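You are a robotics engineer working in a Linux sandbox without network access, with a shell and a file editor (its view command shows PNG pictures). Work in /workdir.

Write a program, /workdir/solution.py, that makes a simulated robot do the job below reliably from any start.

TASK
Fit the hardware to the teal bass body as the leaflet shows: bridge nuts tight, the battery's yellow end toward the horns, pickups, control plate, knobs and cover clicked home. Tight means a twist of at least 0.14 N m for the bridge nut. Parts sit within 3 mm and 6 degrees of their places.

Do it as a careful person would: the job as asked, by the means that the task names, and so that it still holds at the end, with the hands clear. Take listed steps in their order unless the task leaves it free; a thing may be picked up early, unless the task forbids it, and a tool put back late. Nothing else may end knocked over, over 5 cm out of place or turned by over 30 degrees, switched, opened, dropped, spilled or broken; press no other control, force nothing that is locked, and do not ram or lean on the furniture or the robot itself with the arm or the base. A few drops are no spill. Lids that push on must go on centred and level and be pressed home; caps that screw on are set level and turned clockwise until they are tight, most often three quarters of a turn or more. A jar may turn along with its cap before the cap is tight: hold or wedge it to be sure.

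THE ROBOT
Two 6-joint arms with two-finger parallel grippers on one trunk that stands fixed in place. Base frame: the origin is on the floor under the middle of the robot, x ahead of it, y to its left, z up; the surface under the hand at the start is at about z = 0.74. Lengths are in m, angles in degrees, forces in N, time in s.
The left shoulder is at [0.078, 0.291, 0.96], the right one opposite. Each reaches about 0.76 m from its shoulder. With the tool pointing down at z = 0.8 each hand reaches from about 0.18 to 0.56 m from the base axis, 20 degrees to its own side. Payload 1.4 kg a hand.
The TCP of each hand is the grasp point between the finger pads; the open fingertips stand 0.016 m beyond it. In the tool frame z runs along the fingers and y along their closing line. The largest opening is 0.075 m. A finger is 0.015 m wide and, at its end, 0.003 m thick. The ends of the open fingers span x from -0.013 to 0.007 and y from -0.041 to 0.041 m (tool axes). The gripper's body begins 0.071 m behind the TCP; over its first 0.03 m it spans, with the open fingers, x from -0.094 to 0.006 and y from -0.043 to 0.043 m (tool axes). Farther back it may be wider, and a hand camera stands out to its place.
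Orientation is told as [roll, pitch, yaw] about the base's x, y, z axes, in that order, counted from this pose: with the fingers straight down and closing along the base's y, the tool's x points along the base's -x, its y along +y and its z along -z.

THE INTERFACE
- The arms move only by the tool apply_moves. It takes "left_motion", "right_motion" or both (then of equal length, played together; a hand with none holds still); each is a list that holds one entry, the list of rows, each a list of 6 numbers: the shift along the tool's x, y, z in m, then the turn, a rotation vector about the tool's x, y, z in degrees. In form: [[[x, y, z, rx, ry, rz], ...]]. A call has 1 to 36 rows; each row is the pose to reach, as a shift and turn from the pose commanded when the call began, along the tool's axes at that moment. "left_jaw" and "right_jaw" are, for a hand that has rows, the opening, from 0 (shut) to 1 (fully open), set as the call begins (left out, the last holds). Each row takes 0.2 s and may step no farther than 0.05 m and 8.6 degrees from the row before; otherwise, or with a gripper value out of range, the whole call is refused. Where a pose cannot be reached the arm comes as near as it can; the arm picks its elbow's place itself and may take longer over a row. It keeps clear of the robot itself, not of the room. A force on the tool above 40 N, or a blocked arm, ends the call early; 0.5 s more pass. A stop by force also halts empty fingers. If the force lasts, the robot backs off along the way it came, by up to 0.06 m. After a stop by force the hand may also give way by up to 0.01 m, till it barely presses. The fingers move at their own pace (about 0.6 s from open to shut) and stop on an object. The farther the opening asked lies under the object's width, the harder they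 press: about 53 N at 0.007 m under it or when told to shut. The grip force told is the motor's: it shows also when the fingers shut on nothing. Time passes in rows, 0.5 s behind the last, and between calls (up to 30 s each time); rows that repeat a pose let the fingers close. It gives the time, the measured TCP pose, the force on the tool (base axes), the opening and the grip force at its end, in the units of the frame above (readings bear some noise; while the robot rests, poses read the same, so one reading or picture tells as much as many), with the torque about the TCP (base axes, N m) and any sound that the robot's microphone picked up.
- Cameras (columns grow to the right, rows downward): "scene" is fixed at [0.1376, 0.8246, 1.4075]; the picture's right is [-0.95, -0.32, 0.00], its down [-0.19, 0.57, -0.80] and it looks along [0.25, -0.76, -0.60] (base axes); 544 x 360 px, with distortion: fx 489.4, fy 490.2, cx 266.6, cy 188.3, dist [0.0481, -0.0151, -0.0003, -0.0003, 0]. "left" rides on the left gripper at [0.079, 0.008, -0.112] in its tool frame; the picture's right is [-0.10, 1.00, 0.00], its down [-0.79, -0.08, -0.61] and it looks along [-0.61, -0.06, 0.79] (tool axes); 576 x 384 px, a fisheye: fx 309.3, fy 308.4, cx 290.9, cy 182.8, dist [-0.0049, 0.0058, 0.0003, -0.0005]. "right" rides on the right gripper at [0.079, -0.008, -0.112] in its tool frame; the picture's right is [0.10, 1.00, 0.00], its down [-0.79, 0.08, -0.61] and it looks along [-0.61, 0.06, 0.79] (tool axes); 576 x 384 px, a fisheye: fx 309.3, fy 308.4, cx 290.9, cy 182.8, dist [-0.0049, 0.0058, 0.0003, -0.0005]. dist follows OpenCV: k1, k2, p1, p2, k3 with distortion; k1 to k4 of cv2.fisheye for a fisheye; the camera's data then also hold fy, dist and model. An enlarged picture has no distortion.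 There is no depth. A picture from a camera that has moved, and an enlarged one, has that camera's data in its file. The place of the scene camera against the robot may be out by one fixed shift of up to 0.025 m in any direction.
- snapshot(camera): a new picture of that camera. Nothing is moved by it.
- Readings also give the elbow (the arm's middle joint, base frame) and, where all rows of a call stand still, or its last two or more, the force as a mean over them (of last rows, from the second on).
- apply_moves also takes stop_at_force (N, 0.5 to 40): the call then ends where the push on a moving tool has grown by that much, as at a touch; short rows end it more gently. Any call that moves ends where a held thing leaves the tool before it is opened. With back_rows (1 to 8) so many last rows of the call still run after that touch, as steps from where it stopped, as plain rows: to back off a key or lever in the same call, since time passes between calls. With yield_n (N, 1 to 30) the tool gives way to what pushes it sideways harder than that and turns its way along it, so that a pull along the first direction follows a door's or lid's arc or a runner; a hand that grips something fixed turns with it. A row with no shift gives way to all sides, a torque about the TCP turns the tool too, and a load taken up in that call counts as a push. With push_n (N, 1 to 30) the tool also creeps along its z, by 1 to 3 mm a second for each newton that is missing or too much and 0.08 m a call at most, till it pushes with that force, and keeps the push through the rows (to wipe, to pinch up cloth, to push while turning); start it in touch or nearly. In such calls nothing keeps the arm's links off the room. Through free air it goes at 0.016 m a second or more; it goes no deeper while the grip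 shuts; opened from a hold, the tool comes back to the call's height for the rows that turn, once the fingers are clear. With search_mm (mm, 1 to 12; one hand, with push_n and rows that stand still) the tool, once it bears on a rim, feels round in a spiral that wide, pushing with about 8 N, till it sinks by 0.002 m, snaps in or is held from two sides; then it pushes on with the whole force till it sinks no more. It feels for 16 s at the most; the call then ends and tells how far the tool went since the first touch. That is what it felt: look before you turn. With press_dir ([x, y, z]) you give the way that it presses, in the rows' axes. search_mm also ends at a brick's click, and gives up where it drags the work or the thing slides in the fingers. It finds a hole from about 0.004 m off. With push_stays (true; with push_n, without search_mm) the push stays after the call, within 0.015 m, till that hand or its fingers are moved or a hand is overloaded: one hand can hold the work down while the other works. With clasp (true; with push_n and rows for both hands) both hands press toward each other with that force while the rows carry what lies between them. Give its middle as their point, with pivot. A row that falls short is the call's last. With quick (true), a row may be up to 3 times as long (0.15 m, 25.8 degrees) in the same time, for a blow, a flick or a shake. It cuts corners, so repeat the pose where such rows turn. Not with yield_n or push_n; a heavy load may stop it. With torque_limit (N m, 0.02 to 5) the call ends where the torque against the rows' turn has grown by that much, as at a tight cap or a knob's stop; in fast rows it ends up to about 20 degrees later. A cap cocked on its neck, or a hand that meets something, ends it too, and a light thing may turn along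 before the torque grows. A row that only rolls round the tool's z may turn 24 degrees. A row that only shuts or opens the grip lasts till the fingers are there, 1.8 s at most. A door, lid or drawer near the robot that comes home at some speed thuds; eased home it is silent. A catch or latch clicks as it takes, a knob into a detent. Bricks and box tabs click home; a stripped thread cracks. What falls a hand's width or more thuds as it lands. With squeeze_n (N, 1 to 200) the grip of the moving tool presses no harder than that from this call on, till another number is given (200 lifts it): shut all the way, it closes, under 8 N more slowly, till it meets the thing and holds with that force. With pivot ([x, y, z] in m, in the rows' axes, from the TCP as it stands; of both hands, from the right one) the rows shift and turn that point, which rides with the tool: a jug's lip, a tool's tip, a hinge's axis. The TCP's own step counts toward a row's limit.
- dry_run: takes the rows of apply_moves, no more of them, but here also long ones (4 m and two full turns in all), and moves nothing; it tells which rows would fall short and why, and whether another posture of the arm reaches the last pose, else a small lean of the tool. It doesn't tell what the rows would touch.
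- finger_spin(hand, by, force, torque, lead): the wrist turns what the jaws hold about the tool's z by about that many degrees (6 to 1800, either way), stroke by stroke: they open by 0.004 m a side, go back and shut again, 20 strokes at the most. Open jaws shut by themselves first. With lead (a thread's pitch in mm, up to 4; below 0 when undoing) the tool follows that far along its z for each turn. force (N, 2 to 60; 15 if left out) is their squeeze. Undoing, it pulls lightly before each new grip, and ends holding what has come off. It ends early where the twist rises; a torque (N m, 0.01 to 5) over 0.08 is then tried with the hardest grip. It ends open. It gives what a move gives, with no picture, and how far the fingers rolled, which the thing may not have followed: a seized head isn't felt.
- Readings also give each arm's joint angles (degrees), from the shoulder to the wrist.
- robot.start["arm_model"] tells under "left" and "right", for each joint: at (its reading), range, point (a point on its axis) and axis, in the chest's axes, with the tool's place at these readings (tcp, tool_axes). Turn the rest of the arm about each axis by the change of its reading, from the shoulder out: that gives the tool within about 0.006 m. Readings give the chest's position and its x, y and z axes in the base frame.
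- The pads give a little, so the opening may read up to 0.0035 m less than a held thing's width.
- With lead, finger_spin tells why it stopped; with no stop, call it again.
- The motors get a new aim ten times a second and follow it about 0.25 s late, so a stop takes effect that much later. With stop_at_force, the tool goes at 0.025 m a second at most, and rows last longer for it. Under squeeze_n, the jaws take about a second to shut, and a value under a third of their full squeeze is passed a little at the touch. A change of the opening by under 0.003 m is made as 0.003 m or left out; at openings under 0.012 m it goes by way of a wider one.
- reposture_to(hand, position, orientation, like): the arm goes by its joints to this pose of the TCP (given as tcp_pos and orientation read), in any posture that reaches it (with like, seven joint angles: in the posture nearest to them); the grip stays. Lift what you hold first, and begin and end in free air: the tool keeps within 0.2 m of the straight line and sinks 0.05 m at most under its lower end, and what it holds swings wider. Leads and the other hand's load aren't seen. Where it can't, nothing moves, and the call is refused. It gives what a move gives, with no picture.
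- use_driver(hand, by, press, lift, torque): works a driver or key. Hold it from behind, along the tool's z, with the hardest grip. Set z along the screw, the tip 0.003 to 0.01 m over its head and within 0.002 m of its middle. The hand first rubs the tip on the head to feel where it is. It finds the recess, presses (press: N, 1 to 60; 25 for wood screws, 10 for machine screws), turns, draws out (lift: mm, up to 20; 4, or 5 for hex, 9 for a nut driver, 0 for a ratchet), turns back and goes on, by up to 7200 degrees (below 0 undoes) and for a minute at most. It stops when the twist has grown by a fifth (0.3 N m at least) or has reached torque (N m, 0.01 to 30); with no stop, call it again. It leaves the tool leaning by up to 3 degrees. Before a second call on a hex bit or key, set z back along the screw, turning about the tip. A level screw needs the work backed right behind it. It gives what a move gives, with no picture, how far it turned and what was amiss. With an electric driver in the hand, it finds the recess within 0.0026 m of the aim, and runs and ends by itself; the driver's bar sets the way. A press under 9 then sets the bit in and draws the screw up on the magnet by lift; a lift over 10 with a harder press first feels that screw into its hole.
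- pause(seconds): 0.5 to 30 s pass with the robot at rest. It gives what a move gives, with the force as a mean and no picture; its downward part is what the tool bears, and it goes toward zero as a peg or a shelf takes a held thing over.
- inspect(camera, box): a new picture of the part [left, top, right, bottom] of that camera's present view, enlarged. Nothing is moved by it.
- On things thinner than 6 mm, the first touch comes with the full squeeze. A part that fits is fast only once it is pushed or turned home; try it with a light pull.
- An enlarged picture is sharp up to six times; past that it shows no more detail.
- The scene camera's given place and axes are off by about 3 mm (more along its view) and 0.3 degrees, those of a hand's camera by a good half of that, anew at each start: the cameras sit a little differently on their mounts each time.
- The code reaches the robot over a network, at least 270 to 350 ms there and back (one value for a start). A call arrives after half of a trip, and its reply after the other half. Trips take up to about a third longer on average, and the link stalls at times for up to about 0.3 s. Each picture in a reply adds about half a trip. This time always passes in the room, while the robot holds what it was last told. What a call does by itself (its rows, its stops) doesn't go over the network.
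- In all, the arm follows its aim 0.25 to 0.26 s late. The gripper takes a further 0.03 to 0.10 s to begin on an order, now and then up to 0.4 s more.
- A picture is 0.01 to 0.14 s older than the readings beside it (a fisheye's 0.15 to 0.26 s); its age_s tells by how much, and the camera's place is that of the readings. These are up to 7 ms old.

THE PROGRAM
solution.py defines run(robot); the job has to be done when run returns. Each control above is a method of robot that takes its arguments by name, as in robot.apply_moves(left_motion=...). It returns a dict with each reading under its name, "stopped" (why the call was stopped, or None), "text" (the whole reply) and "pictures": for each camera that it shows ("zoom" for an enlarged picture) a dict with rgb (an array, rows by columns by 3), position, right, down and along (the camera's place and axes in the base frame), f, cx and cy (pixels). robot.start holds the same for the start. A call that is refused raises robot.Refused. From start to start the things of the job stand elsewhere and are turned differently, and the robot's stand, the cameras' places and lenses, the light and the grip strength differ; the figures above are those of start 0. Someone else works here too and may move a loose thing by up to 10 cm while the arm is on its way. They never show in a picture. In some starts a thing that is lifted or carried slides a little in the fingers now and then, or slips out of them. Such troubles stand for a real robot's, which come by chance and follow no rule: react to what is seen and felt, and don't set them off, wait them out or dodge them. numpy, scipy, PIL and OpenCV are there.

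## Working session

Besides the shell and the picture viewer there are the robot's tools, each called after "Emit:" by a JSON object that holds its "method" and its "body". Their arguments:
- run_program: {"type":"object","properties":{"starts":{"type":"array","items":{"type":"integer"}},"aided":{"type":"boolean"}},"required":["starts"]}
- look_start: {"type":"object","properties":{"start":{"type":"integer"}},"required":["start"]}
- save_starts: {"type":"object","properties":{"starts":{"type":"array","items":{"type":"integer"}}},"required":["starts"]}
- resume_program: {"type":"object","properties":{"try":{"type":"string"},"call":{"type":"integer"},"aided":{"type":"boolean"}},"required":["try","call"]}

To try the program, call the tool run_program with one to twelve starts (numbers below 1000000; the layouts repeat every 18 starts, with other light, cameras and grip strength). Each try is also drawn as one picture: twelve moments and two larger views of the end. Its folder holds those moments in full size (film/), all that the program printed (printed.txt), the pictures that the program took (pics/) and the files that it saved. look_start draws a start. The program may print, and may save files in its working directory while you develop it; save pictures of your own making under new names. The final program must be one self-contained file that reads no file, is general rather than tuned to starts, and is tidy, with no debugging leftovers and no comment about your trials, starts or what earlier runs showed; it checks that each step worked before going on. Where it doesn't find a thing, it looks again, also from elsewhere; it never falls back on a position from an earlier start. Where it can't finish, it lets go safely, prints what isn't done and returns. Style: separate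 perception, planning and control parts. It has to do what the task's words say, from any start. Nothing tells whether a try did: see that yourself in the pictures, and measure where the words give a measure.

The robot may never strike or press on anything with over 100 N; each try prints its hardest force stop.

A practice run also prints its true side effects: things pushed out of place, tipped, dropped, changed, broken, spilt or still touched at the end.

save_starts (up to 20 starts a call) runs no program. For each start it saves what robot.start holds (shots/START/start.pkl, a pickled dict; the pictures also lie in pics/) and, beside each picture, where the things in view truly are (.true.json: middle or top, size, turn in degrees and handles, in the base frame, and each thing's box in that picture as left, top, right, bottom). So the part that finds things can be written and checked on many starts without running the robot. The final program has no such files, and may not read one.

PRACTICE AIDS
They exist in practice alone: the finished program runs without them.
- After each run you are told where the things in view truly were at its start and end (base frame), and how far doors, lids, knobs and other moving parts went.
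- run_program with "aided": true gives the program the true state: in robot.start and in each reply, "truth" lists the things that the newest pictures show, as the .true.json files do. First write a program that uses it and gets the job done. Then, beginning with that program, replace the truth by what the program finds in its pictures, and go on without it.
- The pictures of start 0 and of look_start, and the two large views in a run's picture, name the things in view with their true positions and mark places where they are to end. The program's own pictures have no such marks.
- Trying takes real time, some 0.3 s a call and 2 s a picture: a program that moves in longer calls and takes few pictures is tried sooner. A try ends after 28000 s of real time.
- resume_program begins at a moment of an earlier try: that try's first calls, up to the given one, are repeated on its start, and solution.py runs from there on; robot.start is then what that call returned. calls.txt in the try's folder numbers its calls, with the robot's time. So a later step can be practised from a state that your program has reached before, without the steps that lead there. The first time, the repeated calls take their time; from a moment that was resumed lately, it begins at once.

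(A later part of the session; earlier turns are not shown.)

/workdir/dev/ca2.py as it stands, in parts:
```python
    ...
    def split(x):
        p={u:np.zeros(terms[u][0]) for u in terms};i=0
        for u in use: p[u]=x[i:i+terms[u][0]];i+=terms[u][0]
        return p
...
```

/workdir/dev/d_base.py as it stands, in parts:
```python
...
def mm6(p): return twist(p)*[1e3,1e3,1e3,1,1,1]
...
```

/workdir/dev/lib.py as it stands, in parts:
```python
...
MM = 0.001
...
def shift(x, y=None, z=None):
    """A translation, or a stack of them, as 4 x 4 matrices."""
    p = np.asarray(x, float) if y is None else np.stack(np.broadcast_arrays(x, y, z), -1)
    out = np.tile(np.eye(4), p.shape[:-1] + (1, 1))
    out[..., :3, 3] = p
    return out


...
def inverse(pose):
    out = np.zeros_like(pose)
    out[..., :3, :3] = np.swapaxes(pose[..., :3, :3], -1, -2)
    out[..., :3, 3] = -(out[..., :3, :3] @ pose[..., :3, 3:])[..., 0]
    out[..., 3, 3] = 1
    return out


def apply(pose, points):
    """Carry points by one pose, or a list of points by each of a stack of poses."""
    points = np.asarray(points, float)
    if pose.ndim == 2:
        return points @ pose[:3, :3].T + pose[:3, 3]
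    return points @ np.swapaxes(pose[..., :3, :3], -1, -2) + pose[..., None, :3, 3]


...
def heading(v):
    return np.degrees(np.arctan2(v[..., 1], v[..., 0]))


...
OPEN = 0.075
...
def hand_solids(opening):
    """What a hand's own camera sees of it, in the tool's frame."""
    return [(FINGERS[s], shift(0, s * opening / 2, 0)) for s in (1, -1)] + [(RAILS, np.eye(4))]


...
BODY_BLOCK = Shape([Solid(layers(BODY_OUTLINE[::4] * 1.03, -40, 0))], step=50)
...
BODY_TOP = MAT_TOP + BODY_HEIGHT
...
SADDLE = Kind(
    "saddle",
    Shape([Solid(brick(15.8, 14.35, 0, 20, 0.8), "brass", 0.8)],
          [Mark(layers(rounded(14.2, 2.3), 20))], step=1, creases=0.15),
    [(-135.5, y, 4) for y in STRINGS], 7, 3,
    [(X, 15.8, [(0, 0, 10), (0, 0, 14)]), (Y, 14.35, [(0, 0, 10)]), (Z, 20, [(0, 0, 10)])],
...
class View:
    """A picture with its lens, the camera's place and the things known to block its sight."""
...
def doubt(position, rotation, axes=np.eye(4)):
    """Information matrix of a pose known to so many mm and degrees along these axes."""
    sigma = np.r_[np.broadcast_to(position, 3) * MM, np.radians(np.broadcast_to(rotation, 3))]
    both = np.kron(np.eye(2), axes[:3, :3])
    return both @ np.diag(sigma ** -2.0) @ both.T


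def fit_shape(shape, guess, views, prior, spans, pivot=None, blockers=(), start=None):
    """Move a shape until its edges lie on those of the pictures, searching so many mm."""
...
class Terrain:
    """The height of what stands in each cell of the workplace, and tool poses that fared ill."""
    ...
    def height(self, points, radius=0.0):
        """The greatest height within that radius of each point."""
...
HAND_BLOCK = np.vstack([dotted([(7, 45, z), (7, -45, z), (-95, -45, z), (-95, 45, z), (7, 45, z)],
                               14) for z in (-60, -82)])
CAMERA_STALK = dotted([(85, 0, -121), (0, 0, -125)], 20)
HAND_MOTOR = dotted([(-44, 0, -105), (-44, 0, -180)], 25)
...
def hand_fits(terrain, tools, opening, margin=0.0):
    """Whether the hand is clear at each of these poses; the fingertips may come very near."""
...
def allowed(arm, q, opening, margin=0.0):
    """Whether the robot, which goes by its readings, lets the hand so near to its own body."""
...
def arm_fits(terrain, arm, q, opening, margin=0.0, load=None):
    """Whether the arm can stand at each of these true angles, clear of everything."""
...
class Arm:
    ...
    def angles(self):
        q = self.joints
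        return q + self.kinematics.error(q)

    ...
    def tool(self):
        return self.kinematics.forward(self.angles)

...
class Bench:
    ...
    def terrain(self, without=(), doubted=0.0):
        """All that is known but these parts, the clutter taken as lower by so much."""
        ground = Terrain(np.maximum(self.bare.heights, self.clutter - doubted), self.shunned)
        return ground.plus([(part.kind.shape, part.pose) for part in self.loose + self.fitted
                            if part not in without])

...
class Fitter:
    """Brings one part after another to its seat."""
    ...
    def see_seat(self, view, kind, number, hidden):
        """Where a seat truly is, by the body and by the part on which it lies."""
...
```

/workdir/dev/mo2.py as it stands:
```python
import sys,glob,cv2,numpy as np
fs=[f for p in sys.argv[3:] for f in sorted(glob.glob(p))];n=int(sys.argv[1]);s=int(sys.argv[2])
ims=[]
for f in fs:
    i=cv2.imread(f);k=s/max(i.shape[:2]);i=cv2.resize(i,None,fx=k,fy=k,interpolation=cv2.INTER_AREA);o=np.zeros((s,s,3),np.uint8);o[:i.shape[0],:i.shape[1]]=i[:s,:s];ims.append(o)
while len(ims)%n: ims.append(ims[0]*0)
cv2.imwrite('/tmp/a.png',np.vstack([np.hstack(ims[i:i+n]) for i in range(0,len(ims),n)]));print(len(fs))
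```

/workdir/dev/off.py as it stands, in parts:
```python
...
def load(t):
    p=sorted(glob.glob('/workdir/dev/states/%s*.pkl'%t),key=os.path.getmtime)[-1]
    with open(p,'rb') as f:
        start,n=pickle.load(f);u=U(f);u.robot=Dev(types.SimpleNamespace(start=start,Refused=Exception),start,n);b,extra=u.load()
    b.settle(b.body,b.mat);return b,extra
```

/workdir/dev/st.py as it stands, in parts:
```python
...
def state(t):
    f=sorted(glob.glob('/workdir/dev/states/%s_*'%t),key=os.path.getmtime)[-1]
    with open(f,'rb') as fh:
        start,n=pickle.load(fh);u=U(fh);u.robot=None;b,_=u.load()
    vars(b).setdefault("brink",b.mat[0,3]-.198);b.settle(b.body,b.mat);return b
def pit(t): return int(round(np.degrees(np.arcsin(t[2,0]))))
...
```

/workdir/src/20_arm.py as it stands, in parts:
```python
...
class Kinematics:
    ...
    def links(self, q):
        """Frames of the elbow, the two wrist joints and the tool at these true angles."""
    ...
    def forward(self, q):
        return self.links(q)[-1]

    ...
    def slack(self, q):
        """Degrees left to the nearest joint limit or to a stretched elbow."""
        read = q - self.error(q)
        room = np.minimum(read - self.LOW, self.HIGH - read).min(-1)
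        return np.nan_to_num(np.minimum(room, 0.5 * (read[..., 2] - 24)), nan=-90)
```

View /workdir/runs/045_start55/film.png

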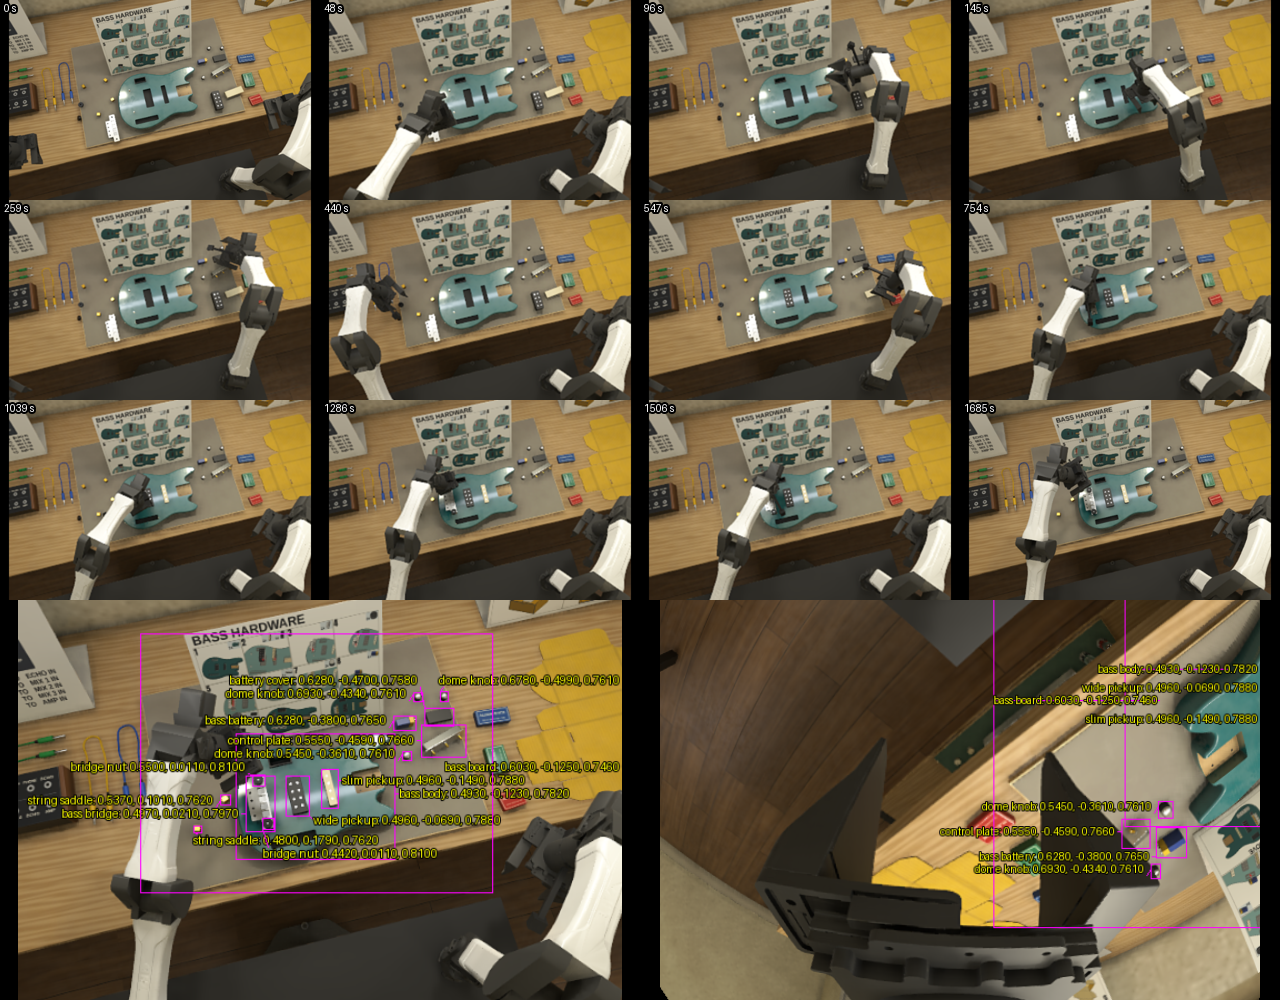

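```bash
cd /workdir/dev; export OMP_NUM_THREADS=1; cat > r1.py <<'E'
from st import *
f=sorted(glob.glob('/workdir/dev/states/1593.3_*'))[-1]
b=state('1593.3');arm=b.arms['left'];K=arm.kinematics
print(arm.angles.round(1),K.slack(arm.angles),arm.tool[:3,3],pit(arm.tool),heading(arm.tool[:3,0]),arm.opening)
print(K.low if hasattr(K,'low') else vars(K).keys())
T=b.terrain(doubted=.015);high=Terrain(np.maximum(T.heights,BODY_TOP))
q=arm.angles[None]
for m in (0,.004,.006,.012): print(m,arm_fits(high,K,q,OPEN,m),hand_fits(high,K.forward(q),OPEN,m),allowed(K,q,OPEN))
el,wr,pa,to=K.links(q);print(el[0,:3,3],wr[0,:3,3],pa[0,:3,3])
motor=apply(pa,np.array([(-0.065,0,0),(-0.03,0,0),(0,0,-0.035)]));print(motor,high.height(motor,.038))
for n,P,r in(('cam',CAMERA_STALK,.02),('mot',HAND_MOTOR,.038),('blk',HAND_BLOCK,.008)):
    p=apply(to,P);print(n,(p[...,2]-high.height(p,r)).min())
print(b.mat[:3,3])
E
python3 r1.py; cat ../src/20_arm.py | sed -n 1,92p; ls ../runs/045_start58/film; grep -n "meas\|aim" <(ls ../runs/045_start58/*.png) | sed -n 22,45p | cut -d/ -f4 | tr '\n' ' '
```

```text
[ 23.9  66.5  23.4  76.   64.4 -53.4] -0.6651945680449032 [0.54 0.05 0.9 ] -29 99.82803161416066 0.0745
dict_keys(['side', 'base', 'errors', 'offset', 'sag', 'foot', 'hand', 'ideal'])
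0 [False] [ True] [ True]
0.004 [False] [ True] [ True]
0.006 [False] [ True] [ True]
0.012 [False] [ True] [ True]
[0.3  0.2  1.07] [0.53 0.1  1.14] [0.54 0.09 1.06]
[[[0.6  0.06 1.08]
  [0.57 0.08 1.07]
  [0.54 0.11 1.09]]] [[0.79 0.79 0.79]]
cam 0.17078806543647895
mot 0.20811486338524987
blk 0.1536389704127985
[ 0.49 -0.13  0.75]
# ======================================================================================
# Models: the arm
# ======================================================================================

class Kinematics:
    """One arm. It truly stands off its readings: in its foot, its joints and its hand."""

    LOW = np.array([-148.0, -88, 2, -88, 2, -118])
    HIGH = np.array([173.0, 118, 175, 88, 178, 118])
    HUB, UPPER, FORE, KINK, WRIST, PALM, CRANK = 0.02, 0.264, 0.245, 0.06, 0.074, 0.1663, 0.044
    STIFFNESS = np.radians([80, 80, 80, 10, 10, 10])
    # How large its errors may be (mm, degrees): the joints' offsets and sag, foot and hand.
    SPREAD = np.r_[[1.5] * 3, [3.0] * 3, [0.7] * 3, 10, 10, 4, 0.5, 0.5, [1.0] * 3, [0.25] * 3]

    def __init__(self, start, hand):
        self.side = 1 if hand == "left" else -1
        points = np.array(start["arm_model"][hand]["point"])
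        self.base = np.array([points[0, 0], points[0, 1], points[1, 2]]) + start["chest position"]
        self.set_errors(np.zeros(len(self.SPREAD)))
        self.ideal = copy(self)

    def set_errors(self, errors):
        self.errors = errors
        self.offset, self.sag, foot, lean, slip, skew = np.split(errors, [6, 9, 12, 14, 17])
        self.foot = shift(self.base + foot * MM) @ turn(np.r_[lean, 0])
        self.hand = shift(slip * MM) @ turn(skew)

    def links(self, q):
        """Frames of the elbow, the two wrist joints and the tool at these true angles."""
        q, s = np.moveaxis(np.asarray(q, float), -1, 0), self.side
        elbow = (self.foot @ turn(Z, -s * q[0]) @ shift(self.HUB, 0, 0) @ turn(Y, q[1])
                 @ shift(0, 0, self.UPPER) @ turn(Y, q[2]))
        wrist = elbow @ shift(-self.KINK, 0, self.FORE) @ turn(Y, q[3])
        palm = wrist @ shift(0, 0, self.WRIST) @ turn(X, -s * (q[4] - 90))
        tool = palm @ turn(Z, -s * q[5]) @ shift(self.CRANK, 0, self.PALM) @ self.hand
        return elbow, wrist, palm, tool

    def forward(self, q):
        return self.links(q)[-1]

    def solve(self, tool):
        """True angles for these tool poses; not a number where they are out of reach."""
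        tool = inverse(self.foot) @ tool @ inverse(self.hand)
        x, z = tool[..., :3, 0], tool[..., :3, 2]
        pivot = tool[..., :3, 3] - self.CRANK * x - self.PALM * z
        azimuth = np.arctan2(pivot[..., 1], pivot[..., 0])
        out = np.stack([np.cos(azimuth), np.sin(azimuth), 0 * azimuth], -1)
        across = np.cross(Z, out)
        pitch = np.arctan2((z * out).sum(-1), z[..., 2]) % (2 * np.pi)
        a = (pivot * out).sum(-1) - self.HUB - self.WRIST * np.sin(pitch)
        b = pivot[..., 2] - self.WRIST * np.cos(pitch)
        fore = np.hypot(self.FORE, self.KINK)
        cosine = (a * a + b * b - self.UPPER ** 2 - fore ** 2) / (2 * self.UPPER * fore)
        bend = np.arccos(np.where(np.abs(cosine) < 1, cosine, np.nan))
        shoulder = np.arctan2(a, b) - np.arctan2(fore * np.sin(bend),
                                                 self.UPPER + fore * np.cos(bend))
        elbow = bend + np.arctan2(self.KINK, self.FORE)
        yaw = np.arcsin(np.clip((z * across).sum(-1), -1, 1))
        zero = out * np.cos(pitch)[..., None] - Z * np.sin(pitch)[..., None]
        roll = np.arctan2((x * np.cross(z, zero)).sum(-1), (x * zero).sum(-1))
        s = self.side
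        return np.degrees(np.stack([-s * azimuth, shoulder, elbow, pitch - shoulder - elbow,
                                    np.pi / 2 + s * yaw, -s * roll], -1))

    def pressing(self, tools, points, force):
        """The angles to aim at, so that the soft joints press each tool down at its point."""
        q, local = self.solve(tools), apply(inverse(tools), points[:, None])
        moved = self.forward(q[:, None] + 0.01 * np.eye(6))[..., 2, :]
        sunk = points[:, 2:] - (moved[..., :3] * local).sum(-1) - moved[..., 3]
        return q + force * sunk / np.radians(0.01) / self.STIFFNESS

    def error(self, q):
        """True angles less their readings."""
        q = np.radians(np.asarray(q, float))
        wrist = 0.12 * np.sin(q[..., 1:4].sum(-1))
        elbow = wrist + 0.48 * np.sin(q[..., 1] + q[..., 2] - np.arctan2(self.KINK, self.FORE))
        shoulder = elbow + 0.85 * np.sin(q[..., 1])
        out = np.zeros(q.shape) + self.offset
        out[..., 1:4] += self.sag * np.stack([shoulder, elbow, wrist], -1)
        return out

    def reading(self, q):
        """What the joints read at these true angles."""
        return q - self.error(q - self.error(q))

    def slack(self, q):
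        """Degrees left to the nearest joint limit or to a stretched elbow."""
        read = q - self.error(q)
        room = np.minimum(read - self.LOW, self.HIGH - read).min(-1)
        return np.nan_to_num(np.minimum(room, 0.5 * (read[..., 2] - 24)), nan=-90)


00_0s.png
01_56s.png
02_113s.png
03_217s.png
04_364s.png
05_565s.png
06_816s.png
07_1008s.png
08_1241s.png
09_1612s.png
10_1984s.png
11_2426s.png
o_065_aim.png o_066_aim.png o_067_meas.png o_068_meas.png o_072_aim.png o_073_aim.png o_074_aim.png o_075_meas.png o_076_meas.png o_080_aim.png o_081_aim.png o_082_aim.png o_083_meas.png o_087_aim.png o_088_aim.png o_089_aim.png o_090_meas.png o_094_aim.png o_095_aim.png o_096_aim.png o_097_meas.png o_101_aim.png o_102_aim.png o_103_aim.png 
```

```bash
cd /workdir; python3 dev/mo2.py 4 380 runs/045_start58/o_07[2-6]_*.png runs/045_start58/o_08[0-3]_*.png runs/045_start58/o_090*.png runs/045_start58/o_097*.png runs/045_start58/o_10[3]*.png; sed -n 640,668p runs/045_start58/calls.txt | tr '\n' ';'
```

```text
12
640 1513.5 s apply_moves;641 1514.0 s inspect;642 1516.1 s apply_moves;643 1518.2 s apply_moves;644 1519.7 s apply_moves;645 1521.4 s apply_moves;646 1523.3 s apply_moves;647 1523.7 s inspect;648 1527.1 s apply_moves;649 1527.6 s inspect;650 1529.5 s apply_moves;651 1531.0 s apply_moves;652 1532.5 s apply_moves;653 1532.9 s inspect;654 1535.0 s apply_moves;655 1536.5 s apply_moves;656 1537.9 s apply_moves;657 1540.0 s apply_moves;658 1541.9 s apply_moves;659 1542.4 s inspect;660 1544.4 s apply_moves;661 1546.1 s apply_moves;662 1547.6 s apply_moves;663 1549.1 s apply_moves;664 1550.7 s apply_moves;665 1552.6 s apply_moves;666 1554.2 s apply_moves;667 1554.5 s inspect;668 1556.3 s pause;
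```

View /tmp/a.png

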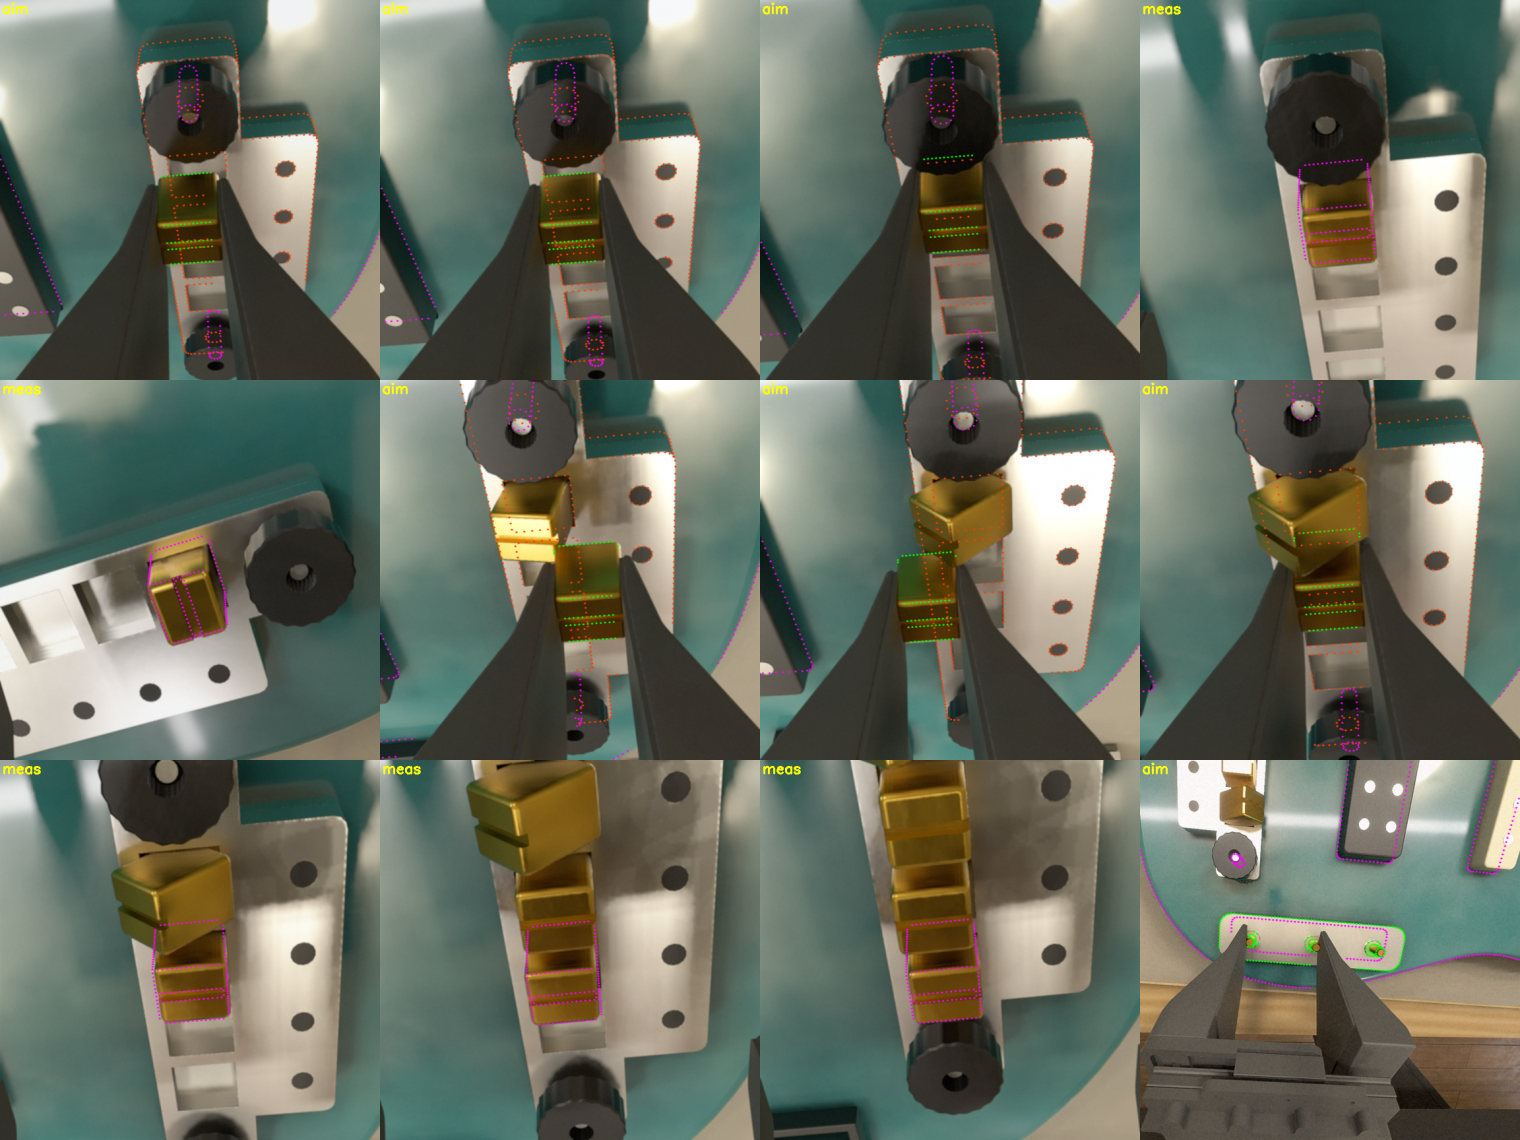

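```bash
cd /workdir/dev; export OMP_NUM_THREADS=1; cat ../src/44_parts.py | sed -n 1,164p; sed -n 100,216p ../src/50_views.py
```

```text
@dataclass(eq=False)
class Kind:
    """One sort of hardware. Its frame stands at the middle of its underside when it is fitted.

    seats: its places in the body's frame (x, y, z in mm).
    entry: how far above its seat it begins to enter (mm).
    let_go: how far above its seat it is far enough in to be let go (mm).
    grips: the ways to hold it, each a closing line, a width and points between the pads (mm).
    faces: its directions that can point up when it lies at rest.
    twins: the turns that leave it looking the same.
    aliases: the turns about its middle that only the marks on its top tell apart.
    clicks: whether it has to be pressed until it clicks.
    host: the part on which it sits, if that is not the body.
    """
    name: str
    shape: Shape
    seats: list
    entry: float
    let_go: float
    grips: list
    faces: list
    twins: np.ndarray
    round: bool = False
    aliases: np.ndarray = field(default_factory=lambda: turns(1))
    clicks: bool = False
    host: "Kind" = None

    @cached_property
    def size(self):
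        return np.linalg.norm(np.ptp(self.shape.hull, axis=0))

    @cached_property
    def middle(self):
        return (self.shape.hull.min(0) + self.shape.hull.max(0)) / 2

    def turn_between(self, poses, pose):
        """By how many degrees poses differ from another one, as far as that can be told."""
        if self.round:
            return angle(poses[..., :3, 2], pose[:3, 2])
        trace = np.einsum("...ij,tij->...t", poses[..., :3, :3], (pose @ self.twins)[:, :3, :3])
        return np.degrees(np.arccos(np.clip((trace.max(-1) - 1) / 2, -1, 1)))

    def seat(self, number, height=0.0):
        return shift(np.array(self.seats[number], float) * MM + height * Z)


def turns(count):
    return turn(Z, np.arange(count) * 360 / count)


def spots(diameter, xs, ys, height, material, weight):
    return [Mark(layers(circle(diameter, x, y, 12), height), material, weight)
            for x in xs for y in ys]


def underside(diameter, material):
    return Mark(layers(circle(diameter, sides=12)[::-1], 0), material, normal=(0, 0, -1))


def pickup(name, length, material, poles, x):
    core = layers(rounded(length - 2.6, 87.5, 2.3), 1.3, 30.8)
    shape = Shape([Solid(core, material, 1.3)],
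                  spots(6, poles, STRINGS, 32.4, "spot" if material == "black" else "any", 0.7),
                  creases=0.3 if material == "black" else 0.2)
    grips = [(X, length, [(0, y, z) for y, z in ((0, 16), (0, 25), (22, 16), (22, 24))]),
             (Z, 32, [(0, y, 16) for y in (0, 22)])]
    return Kind(name, shape, [(x, 0, -20)], 20, 6, grips, [Z, -Z, X, Y], turns(2),
                aliases=turn(Y, [0, 180]), clicks=True)


STRINGS = (-28.5, -9.5, 9.5, 28.5)
SHAFTS = (-40, 0, 40)

WIDE_PICKUP = pickup("wide pickup", 36, "black", (-8, 8), -55.5)
SLIM_PICKUP = pickup("slim pickup", 20, "cream", (0,), 24.5)
BRIDGE = Kind(
    "bridge",
    Shape([Solid(layers(rounded(26, 130, 3.2), 0, 11), "chrome"),
           Solid(layers(rounded(35, 80, 3.2, -17.5), 0, 11), "chrome")],
          spots(7, (0,), (-54, 54), 11, "black", 2) + spots(5.8, (-26,), STRINGS, 11, "black", 2)
          + [Mark(layers(rounded(17, 15.5, 0, 0, y), 11), weight=0.5) for y in STRINGS]),
    [(-135.5, 0, 0)], STUD_HEIGHT, 3, [(X, 48, [(-11, 0, 6.5), (-11, 0, 8)])], [Z], turns(1))
NUT = Kind(
    "bridge nut",
    Shape([Solid(layers(circle(23.7), 4.2, 13.8), "black"),
           Solid(layers(circle(13.8), 0, 4.2), "black")],
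          spots(6.6, (0,), (0,), 14, "any", 1.5) + [underside(d, "any") for d in (8.3, 13.4)],
          step=1, creases=1),
    [(x, y, 11) for x, y in STUDS], STUD_HEIGHT - 11, 0,
    [(Y, 23.7, [(0, 0, 9), (0, 0, 6)]), (Z, 13.8, [(0, 0, 6.9)])], [Z, -Z, X], turns(24),
    round=True, host=BRIDGE)
SADDLE = Kind(
    "saddle",
    Shape([Solid(brick(15.8, 14.35, 0, 20, 0.8), "brass", 0.8)],
          [Mark(layers(rounded(14.2, 2.3), 20))], step=1, creases=0.15),
    [(-135.5, y, 4) for y in STRINGS], 7, 3,
    [(X, 15.8, [(0, 0, 10), (0, 0, 14)]), (Y, 14.35, [(0, 0, 10)]), (Z, 20, [(0, 0, 10)])],
    [Z, -Z, X, Y], turns(2), aliases=turn(Y, [0, 0, 180, 180]) @ turn(Z, [0, 90, 0, 90]),
    host=BRIDGE)
SADDLE_CORE = Shape([Solid(brick(6, 14.35, 0, 20))], step=20)
PLATE = Kind(
    "control plate",
    Shape([Solid(layers(rounded(122, 29.8, 7.7), 19.6, 22.2), "chrome"),
           Solid(layers(rounded(108, 22, 4.5), 0, 19.6), "steel")]
          + [Solid(layers(circle(10.5, x, 0, 12), 22.2, 24.3), "chrome") for x in SHAFTS]
          + [Solid(layers(circle(5.8, x, 0, 12), 24.3, 36.1), "brass") for x in SHAFTS]),
    [(-85.5, -100, -19.6)], 19.6, 8,
    [(Y, 29.8, [(0, 0, 21)]), (X, 45.8, [(20, 0, 30)]), (Z, 22.2, [(20, 0, 11.1)])],
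    [Z, unit([0, 19.6, 3.9])], turns(2), clicks=True)
KNOB = Kind(
    "knob",
    Shape([Solid(layers(circle(19.1), 0, 12.3), "black"),
           Solid(np.vstack([layers(circle(19.05), 12.3, 15.4), layers(circle(15.8), 17.1),
                            layers(circle(11), 18.5), layers(circle(4), 19)]), "chrome")],
          [underside(7.4, "any")], step=1),
    [(-85.5 + x, -100, 5) for x in SHAFTS], 11.5, 6,
    [(Y, 19, [(0, 0, 8)]), (Z, 19, [(0, 0, 9.5)])], [Z, -Z, X], turns(24), round=True,
    clicks=True, host=PLATE)
BATTERY = Kind(
    "battery",
    Shape([Solid(brick(33.5, 17, 0, 26, 0.7, -7.25), "blue", 0.7),
           Solid(brick(11.8, 17, 0, 26, 0.7, 15.4), "yellow", 0.7)]
          + [Solid([(x, y, z + dz) for y, dz in circle(7, sides=12) for x in (21.3, 24)], "chrome")
             for z in (6.75, 19.25)], step=1.5),
    [(*BOX, -20)], 28, 18,
    [(Y, 17, [(-1, 0, z) for z in (5, 13, 21)]), (X, 48, [(0, 0, 19.25), (0, 0, 6.75)]), (Z, 26, [(-1, 0, 13)])],
    [Z, Y, X], np.array([np.eye(4), shift(0, 0, 0.026) @ turn(X, 180)]))
COVER = Kind(
    "battery cover",
    Shape([Solid(brick(63, 31.5, 0, 8), "black"), Solid(brick(63.2, 31.7, 8, 12.1, 1.1), "black", 1.1)],
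          [Mark(layers(rounded(57.3, 25.9)[::-1], 0), normal=(0, 0, -1))], step=1.5),
    [(*BOX, 0)], 8, 4,
    [(line, width, [(0, 0, z) for z in (3, 6, 9)]) for line, width in ((Y, 31.5), (X, 63))],
    [Z, -Z, Y], turns(2), clicks=True)

LEAFLET_ORDER = (WIDE_PICKUP, SLIM_PICKUP, BRIDGE, NUT, SADDLE, PLATE, KNOB, BATTERY, COVER)


@dataclass(eq=False)
class Part:
    """One piece of hardware, its pose in the base frame and how well pictures bore that out.

    Once it is put in, it has a seat's number; it is fast when it has clicked or is tight.
    """
    kind: Kind
    pose: np.ndarray
    support: float = 1.0
    studied: bool = False
    number: int = None
    fast: bool = False

    @property
    def centre(self):
        return apply(self.pose, self.kind.middle)

    @property
    def hull(self):
        return apply(self.pose, self.kind.shape.hull)

    def covers(self, points, margin):
        """Whether any of these points lies in the part or within so far of it."""
        return (self.kind.shape.depth(apply(inverse(self.pose), points)) > -margin).any()


    values = cv2.remap(image, flat, None, cv2.INTER_LINEAR, borderMode=cv2.BORDER_REPLICATE)
    return values.reshape((-1,) + image.shape[2:])[:count].reshape(
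        np.shape(pixels)[:-1] + image.shape[2:])


@dataclass
class Match:
    """Edges of a picture found across the edges of a shape: three for each sample."""
    pixels: np.ndarray
    normal: np.ndarray
    slope: np.ndarray
    offset: np.ndarray
    strength: np.ndarray
    weight: np.ndarray
    grain: float


def match_edges(view, shape, pose, span, pivot, blockers=()):
    """Search the picture within span (m) of each edge; slope is in pixels per m and radian."""
    edges = shape.edges(apply(inverse(pose), view.eye))
    points = apply(pose, edges.points)
    keep = view.shows(points, 3, blockers)
    if keep.sum() < 4:
        return None
    edges, points = edges[keep], points[keep]
    pixels = view.project(points)
    lens = np.stack([view.project(points + 1e-4 * axis) - pixels for axis in (X, Y, Z)], -1) / 1e-4
    scale = np.median(np.linalg.norm(lens, axis=(1, 2))) / np.sqrt(2)
    along = np.einsum("nij,nj->ni", lens, edges.along @ pose[:3, :3].T)
    length = np.linalg.norm(along, axis=1)
    along = unit(along)
    normal = along[:, ::-1] * [1, -1]
    outward = np.einsum("nij,nj->ni", lens, edges.outward @ pose[:3, :3].T)
    normal *= np.where((normal * outward).sum(1, keepdims=True) < 0, -1, 1)
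    push = np.einsum("ni,nij->nj", normal, lens)
    slope = np.c_[push, np.cross(points - pivot, push)]

    reach = max(3.0, span * scale)
    octave = int(np.clip(np.log2(reach / 7), 0, 3))
    stride = 2 ** octave
    count = int(np.ceil(reach / stride))
    steps = np.arange(-count - 2, count + 3) * stride
    sideways = np.array([-1, 0, 1]) * np.clip(shape.step * scale / 3, 1, 4)
    profile = sample(view.smooth(octave), pixels[:, None, None] + steps[:, None, None]
                     * normal[:, None, None] + sideways[:, None] * along[:, None, None]).mean(2)
    change = (profile[:, 2:] - profile[:, :-2]) / 2
    size = np.linalg.norm(change, axis=2) / np.sqrt(3)
    before, here, after = size[:, :-2], size[:, 1:-1], size[:, 2:]
    floor = 1.0 + 0.022 * profile[:, 2:-2].mean(2)
    strength = here ** 2 / (here ** 2 + floor ** 2) * (0.8 + 0.2 * here / (here + 8 * floor))
    strength *= (here >= before) & (here > after)
    strength *= np.where(np.einsum("nsc,nc->ns", change[:, 1:-1], edges.contrast) < 0, 0.15, 1)
    fine = 0.5 * (before - after) / np.minimum(before - 2 * here + after, -1e-6)
    offset = steps[2:-2] + stride * np.clip(fine, -0.5, 0.5)
    best = np.argsort(-strength * np.exp(-0.5 * (offset / reach) ** 2), 1)[:, :3]
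    weight = edges.weight * np.minimum(length / scale, 1)
    return Match(pixels, normal, slope, np.take_along_axis(offset, best, 1),
                 np.take_along_axis(strength, best, 1), weight,
                 max(0.6 * stride, 0.12 * MM * scale))


@dataclass
class Fit:
    """A fitted pose, the share of its edges that the pictures bear out, and how sure it is."""
    pose: np.ndarray
    support: float = 0.0
    length: float = 0.0
    information: np.ndarray = field(default_factory=lambda: np.zeros((6, 6)))


def doubt(position, rotation, axes=np.eye(4)):
    """Information matrix of a pose known to so many mm and degrees along these axes."""
    sigma = np.r_[np.broadcast_to(position, 3) * MM, np.radians(np.broadcast_to(rotation, 3))]
    both = np.kron(np.eye(2), axes[:3, :3])
    return both @ np.diag(sigma ** -2.0) @ both.T


def fit_shape(shape, guess, views, prior, spans, pivot=None, blockers=(), start=None):
    """Move a shape until its edges lie on those of the pictures, searching so many mm."""
    pivot = guess[:3, 3] if pivot is None else pivot

    def placed(move):
        return shift(pivot + move[:3]) @ turn(np.degrees(move[3:])) @ shift(-pivot) @ guess

    move = np.zeros(6)
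    if start is not None:
        change = start @ inverse(guess)
        move = np.r_[apply(change, pivot) - pivot, np.radians(twist(change)[3:])]
    result = Fit(placed(move))
    for span in spans:
        matches = [match_edges(view, shape, placed(move), span * MM, pivot + move[:3], blockers)
                   for view in views]
        matches = [match for match in matches if match]
        if not matches:
            return Fit(placed(move))
        slope, offset, strength, weight = (np.concatenate([getattr(m, k) for m in matches])
                                           for k in ("slope", "offset", "strength", "weight"))
        grain = np.concatenate([np.full(len(m.weight), m.grain) for m in matches])
        wide = span * MM * np.linalg.norm(slope[:, :3], axis=1)
        step = np.zeros(6)
        for share in (0.6, 0.4, 0.25, 0.15, 0.1):
            sigma = np.maximum(share * wide, 1.3 * grain)[:, None]
            miss = offset - (slope @ step)[:, None]
            odds = strength * np.exp(-0.5 * (miss / sigma) ** 2)
            belief = odds / (odds.sum(1, keepdims=True) + 0.25)
            trust = weight / (1.5 * np.maximum(grain, 0.5 * sigma[:, 0])) ** 2
            information = (slope * (trust * belief.sum(1))[:, None]).T @ slope
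            pull = slope.T @ (trust * (belief * miss).sum(1)) - prior @ (move + step)
            step += np.linalg.solve(information + prior, pull)
        move += step
        miss = (offset - (slope @ step)[:, None]) / (2 * grain[:, None])
        borne = (strength * np.exp(-0.5 * miss ** 2)).max(1)
        result = Fit(placed(move), borne @ weight / weight.sum(), weight.sum() * shape.step,
                     information)
    return result
```

```bash
cd /workdir/dev; export OMP_NUM_THREADS=1; cat >> st.py <<'E'
def ld(f):
    d,bl,it=pickle.load(open(f,'rb'));v=View.__new__(View);vars(v).update(d);v.cache={}
    v.blockers=[(s,p) for (s,_),p in zip(hand_solids(OPEN),bl)];return v,it
E
cat > m1.py <<'E'
from st import *
b=state('1700.1');f=Fitter(b);full=list(b.fitted)
for n,cnt in ((75,6),(76,6),(83,7),(90,8),(97,9)):
    v,_=ld('/workdir/runs/045_start58/v_%03d_meas.pkl'%n);b.fitted=full[:cnt]
    for part in b.fitted[5:]:
        kind=SADDLE
        seat=f.see_seat(v,kind,part.number,[]);body=seat@inverse(kind.seat(part.number))
        blockers=[(BODY_BLOCK,body,0.)]+[(o.kind.shape,body@inverse(b.body)@o.pose,0.) for o in b.fitted if o is not part]
        fits=[fit_shape(kind.shape,shift(0,0,h)@seat,[v],doubt((.4,.4,3),(1.5,1.5,.7)),(2.5,2,1.5,1,.7,.5),blockers=blockers) for h in np.arange(0,kind.entry,3.5)*MM]
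        fit=max(fits,key=lambda x:x.support)
        print(n,part.number,'sup %.2f len %.0f'%(fit.support,fit.length*1e3),mm6(inverse(seat)@fit.pose).round(1))
E
python3 m1.py; sed -n '/^def colour_match/,/^def /p;/^def markedness/,/^def /p;/^class Finding/,$p' ../src/56_recognise.py
```

```text
75 0 sup 0.67 len 72 [-0.5 -0.1  0.2 -0.1  0.1  0.4]
76 0 sup 0.66 len 68 [-0.2  0.1 -0.7 -0.6 -1.7  0. ]
83 0 sup 0.28 len 83 [-1.4  0.5  0.9 -2.  -3.7 -0. ]
83 1 sup 0.70 len 70 [-0.4 -0.1  0.5 -0.  -0.2  0.3]
90 0 sup 0.30 len 81 [-1.3  0.3  0.9 -1.6 -4.1  0.2]
90 1 sup 0.67 len 70 [-0.4 -0.1  0.8  0.4  0.   0.5]
90 2 sup 0.68 len 70 [ 0.2  0.   0.2 -0.4  0.6 -0. ]
97 0 sup 0.46 len 15 [-0.5  0.3  5.8 -1.1 -2.3  0.2]
97 1 sup 0.58 len 80 [ 0.2 -0.   0.4 -0.3 -1.5  0.3]
97 2 sup 0.69 len 70 [ 0.3 -0.   0.6  0.1  0.3  0. ]
97 3 sup 0.64 len 78 [-0.1 -0.3 -0.6 -1.7 -0.8 -0.4]
def colour_match(view, kind, pose, blockers):
    """The share of a part's faces that show their material's colour, the worst counting most."""
    points, owner = kind.shape.faces(apply(inverse(pose), view.eye))
    points = apply(pose, points)
    ring = apply(pose, kind.middle) + layers(circle(kind.size + 0.016), -0.01)
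    shown, ring = view.shows(points, 3, blockers), ring[view.shows(ring, 3, blockers)]
    if shown.sum() < 8 or not len(ring):
        return 0.0
    light, warm, _ = tones(view, ring)
    seen = np.array(tones(view, points[shown])).T - [np.median(light + 0.6 * (warm < -0.3)), 0, 0]
    materials = np.array([solid.material for solid in kind.shape.solids])[owner[shown]]
    limits = np.array([TONES[material] for material in materials])
    right = ((seen > limits[..., 0]) & (seen < limits[..., 1])).all(1)
    return min((right[materials == m].sum() + 1) / ((materials == m).sum() + 1) for m in materials)


def markedness(view, kind, pose):
def markedness(view, kind, pose):
    """How plainly the top shows its marks: above zero if they are there, below if it is blank."""
    lines = MM * np.vstack([np.linspace(mark.points, np.roll(mark.points, 1, 0), 12).reshape(-1, 3)
                            for mark in kind.shape.marks])
    facing = unit(apply(inverse(pose), view.eye) - lines.mean(0))[2]
    if facing < 0.25:
        return 0.0
    half = np.ptp(kind.shape.hull, axis=0)[:2] / 2 - (1.5 + 0.5 / facing) * MM
    grid = np.stack(np.meshgrid(*(np.arange(-h, h, 0.3 * MM) for h in half), lines[:1, 2],
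                                indexing="ij"), -1)[:, :, 0]
    if view.shows(apply(pose, lines)).mean() < 0.9:
        return 0.0
    patch = np.log(sample(view.smooth(0), view.project(apply(pose, grid))) + 10)
    slope = np.gradient(cv2.GaussianBlur(patch, (0, 0), 1.2), axis=1)
    busy = ((slope - cv2.GaussianBlur(slope, (0, 0), 6)) ** 2).sum(2) + 1e-9
    near = cKDTree(lines).query(grid)[0] < MM
    ratio = busy[near].mean() / busy[~near & near.any(1)[:, None]].mean()
    return np.clip(np.log(ratio) - 0.8, -0.8, 1.2)


@dataclass(eq=False)
class Finding:
class Finding:
    """A part as some views show it. Evidence is the length of edge (m) that speaks for it."""
    """A part as some views show it. Evidence is the length of edge (m) that speaks for it."""
    kind: Kind
    kind: Kind
    pose: np.ndarray
    pose: np.ndarray
    views: list
    views: list
    poses: list
    poses: list
    support: float
    support: float
    colour: float
    colour: float
    evidence: float
    evidence: float
    sureness: float = np.inf
    sureness: float = np.inf


    @property
    @property
    def credible(self):
    def credible(self):
        return self.support > 0.45 and self.colour > 0.4 and self.evidence > 0.45 * self.kind.size
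        return self.support > 0.45 and self.colour > 0.4 and self.evidence > 0.45 * self.kind.size


    @property
    @property
    def core(self):
    def core(self):
        """Points well within the part."""
        """Points well within the part."""
        return apply(self.pose, (self.kind.shape.skin + self.kind.middle) / 2)
        return apply(self.pose, (self.kind.shape.skin + self.kind.middle) / 2)


    def settle_alias(self):
    def settle_alias(self):
        """Of the poses with the same outline, take the one that puts the marks where they are."""
        """Of the poses with the same outline, take the one that puts the marks where they are."""
        middle = self.kind.middle
        middle = self.kind.middle
        aliases = shift(middle) @ self.kind.aliases @ shift(-middle)
        aliases = shift(middle) @ self.kind.aliases @ shift(-middle)
        if len(aliases) > 1:
        if len(aliases) > 1:
            scores = np.array([sum(markedness(view, self.kind, pose @ alias)
            scores = np.array([sum(markedness(view, self.kind, pose @ alias)
                                   for view, pose in zip(self.views, self.poses))
                                   for view, pose in zip(self.views, self.poses))
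                               for alias in aliases])
                               for alias in aliases])
            best = np.argmax(scores + 0.1 * (np.arange(len(scores)) == 0))
            best = np.argmax(scores + 0.1 * (np.arange(len(scores)) == 0))
            upright = aliases[:, 2, 2] * aliases[best, 2, 2] > 0
            upright = aliases[:, 2, 2] * aliases[best, 2, 2] > 0
            self.sureness = scores[best] - scores[~upright].max()
            self.sureness = scores[best] - scores[~upright].max()
            self.pose, self.poses = self.pose @ aliases[best], [p @ aliases[best] for p in self.poses]
            self.pose, self.poses = self.pose @ aliases[best], [p @ aliases[best] for p in self.poses]




def weigh(kind, poses, views, prior, terrain, top):
def weigh(kind, poses, views, prior, terrain, top):
    """Fit a part, and judge the result; it should rest on the terrain, at that level at most."""
    blockers = [(terrain, np.eye(4), 0.0)]
    pose, _, fits = fit_views(kind, poses, views, prior, blockers)
    length = sum(fit.length for fit in fits)
    borne = sum(fit.length * fit.support for fit in fits)
    colour = max(colour_match(view, kind, fit.pose, blockers) for view, fit in zip(views, fits))
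    hull = apply(pose, kind.shape.hull)
    grounds = np.minimum(terrain.height(hull, 0.004), top)
    afloat = max((hull[:, 2] - grounds).min(), TABLE_TOP - hull[:, 2].min(), 0)
    likely = min(1, 0.3 + colour) / (1 + (afloat / 0.012) ** 4)
    return Finding(kind, pose, views, [fit.pose for fit in fits],
                   min(fit.support for fit in fits), colour,
                   likely * (borne - 0.3 * length) / len(views))


NUDGES = turn(np.array(list(product((-7, 0, 7), repeat=3))))


def recognise(kind, views, point, span, terrain):
    """The pose near a point in which a part of this kind best explains the views."""
    top = BODY_TOP if point[2] > BODY_TOP - 0.005 else MAT_TOP
    grounds = terrain.height(point + layers(circle(kind.size / 2 + 2 * span, sides=8), 0))
    grounds = np.clip(grounds, TABLE_TOP if top == MAT_TOP else top, top)
    ground, even = (grounds.min() + grounds.max()) / 2, grounds.min() > top - 0.002
    maps = [EdgeMap(view, view.ground(view.project(point), ground + 0.012),
                    span + 0.62 * kind.size + 0.01, max(0.55 * MM, kind.size / 110))
            for view in views]

    def best_of(choices, count, apart, rotation):
        prior = doubt((10, 10, 3 if even else 6), rotation)
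        return max((weigh(kind, poses, views, prior, terrain, top)
                    for poses in scan_poses(maps, kind, choices, span, ground, count, apart)),
                   key=lambda finding: finding.evidence)

    best = best_of(attitudes(kind, False), 4, 12, (1, 1, 8))
    if best.support < (0.5 if even else 0.72) and best.colour > 0.15:
        leaning = best_of(attitudes(kind, True), 5, 25, 12)
        nudged = best_of(NUDGES @ spin(leaning.pose), 3, 5, 6)
        best = max(best, leaning, nudged, key=lambda f: f.evidence * (1 if f is best else 0.9))
    best.settle_alias()
    return best
```

```bash
cd /workdir/dev; export OMP_NUM_THREADS=1; cat > m2.py <<'E'
from st import *
import collections
R=collections.defaultdict(list)
for run in sys.argv[1:]:
    files=sorted(glob.glob(run+'/v_*_meas.pkl'));i=0;pend=[]
    for l in open(run+'/log.txt'):
        if l.startswith('  measure'): pend.append((files[i],l));i+=1
        if l.startswith('CHECKPOINT') and pend:
            b=state(l.split()[-1]);f=Fitter(b);part=b.fitted[-1];kind=part.kind
            for fn,ll in pend:
                v,_=ld(fn)
                try: seat=f.see_seat(v,kind,part.number,[])
                except Trouble: print('seat?',fn);continue
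                body=seat@inverse(kind.seat(part.number))
                blockers=[(BODY_BLOCK,body,0.)]+[(o.kind.shape,body@inverse(b.body)@o.pose,0.) for o in b.fitted if o is not part]
                fit=max([fit_shape(kind.shape,shift(0,0,h)@seat,[v],doubt((.4,.4,3),(1.5,1.5,.7)),(2.5,2,1.5,1,.7,.5),blockers=blockers) for h in np.arange(0,kind.entry,3.5)*MM],key=lambda x:x.support)
                d=mm6(inverse(seat)@fit.pose);R[kind.name].append((fit.support,np.hypot(*d[3:5]),np.hypot(*d[:2]),d[2]))
            pend=[]
for k,x in R.items():
    x=np.array(x);print(k,len(x),'sup',np.sort(x[:,0])[:6],'tilt',np.sort(x[:,1])[-4:],'xy',np.sort(x[:,2])[-3:],'z',np.percentile(x[:,3],[0,50,80]))
E
python3 m2.py ../runs/045_start{58,59,64,97,86} & python3 m2.py ../runs/044_start{68,69,52,53,54} > /tmp/o2; wait; cat /tmp/o2
```

```text
wide pickup 8 sup [0.69 0.78 0.81 0.81 0.82 0.82] tilt [0.27 0.77 0.94 1.03] xy [0.57 0.83 1.03] z [-0.44  0.26  1.11]
slim pickup 10 sup [0.71 0.74 0.75 0.75 0.79 0.8 ] tilt [0.47 0.48 0.52 0.53] xy [0.36 0.38 0.64] z [0.12 0.61 1.61]
bridge 5 sup [0.76 0.76 0.78 0.79 0.79] tilt [0.15 0.23 0.25 0.4 ] xy [0.76 0.79 1.3 ] z [0.44 0.49 0.61]
bridge nut 20 sup [0.52 0.53 0.55 0.55 0.55 0.58] tilt [1.13 1.85 2.14 2.24] xy [0.98 1.   1.18] z [0.24 3.66 6.63]
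saddle 21 sup [0.6  0.61 0.62 0.63 0.64 0.64] tilt [1.82 1.88 2.15 2.16] xy [0.66 0.67 0.86] z [-0.8  -0.02  0.48]
control plate 9 sup [0.74 0.75 0.76 0.76 0.79 0.8 ] tilt [1.03 1.17 1.24 1.33] xy [0.54 0.57 0.62] z [-0.81  0.17  1.67]
knob 17 sup [0.6  0.69 0.69 0.7  0.7  0.71] tilt [1.28 1.3  1.42 1.88] xy [0.62 0.75 1.97] z [-0.93  0.26  0.68]
battery 6 sup [0.64 0.67 0.73 0.74 0.77 0.84] tilt [1.28 1.95 2.   3.42] xy [0.53 0.61 1.28] z [-4.85  0.22  0.39]
battery cover 8 sup [0.57 0.61 0.72 0.73 0.74 0.78] tilt [0.82 1.27 1.46 2.57] xy [0.66 0.81 1.86] z [-0.5   0.74  1.04]
wide pickup 7 sup [0.73 0.76 0.8  0.8  0.82 0.85] tilt [0.31 0.33 0.4  1.09] xy [0.48 0.67 0.86] z [-0.38  0.39  1.17]
slim pickup 10 sup [0.74 0.74 0.77 0.78 0.78 0.84] tilt [0.46 0.52 0.53 1.4 ] xy [0.28 0.35 0.35] z [0.14 0.55 1.53]
bridge 5 sup [0.76 0.78 0.8  0.8  0.82] tilt [0.07 0.13 0.3  0.31] xy [0.45 0.5  0.9 ] z [-0.14  0.6   0.75]
bridge nut 20 sup [0.56 0.6  0.61 0.61 0.62 0.63] tilt [1.69 1.91 2.08 2.52] xy [1.15 1.26 1.27] z [-0.06  3.83  6.8 ]
saddle 20 sup [0.61 0.64 0.64 0.68 0.69 0.69] tilt [1.04 1.32 1.48 2.  ] xy [0.61 0.64 0.71] z [-1.14 -0.1   0.12]
control plate 7 sup [0.67 0.77 0.79 0.8  0.81 0.82] tilt [0.6  0.65 0.73 1.05] xy [0.3  0.53 0.66] z [-0.71 -0.07  0.69]
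knob 18 sup [0.59 0.61 0.66 0.67 0.68 0.7 ] tilt [1.06 1.58 2.11 7.75] xy [0.7  0.88 1.15] z [-3.66  0.17  0.88]
battery 6 sup [0.71 0.72 0.76 0.76 0.77 0.82] tilt [1.35 1.92 2.1  2.11] xy [0.71 0.73 1.  ] z [-1.66 -0.76 -0.08]
battery cover 8 sup [0.62 0.62 0.65 0.77 0.8  0.83] tilt [1.05 2.23 3.32 5.75] xy [0.58 0.91 1.56] z [-0.46  0.61  2.58]
```

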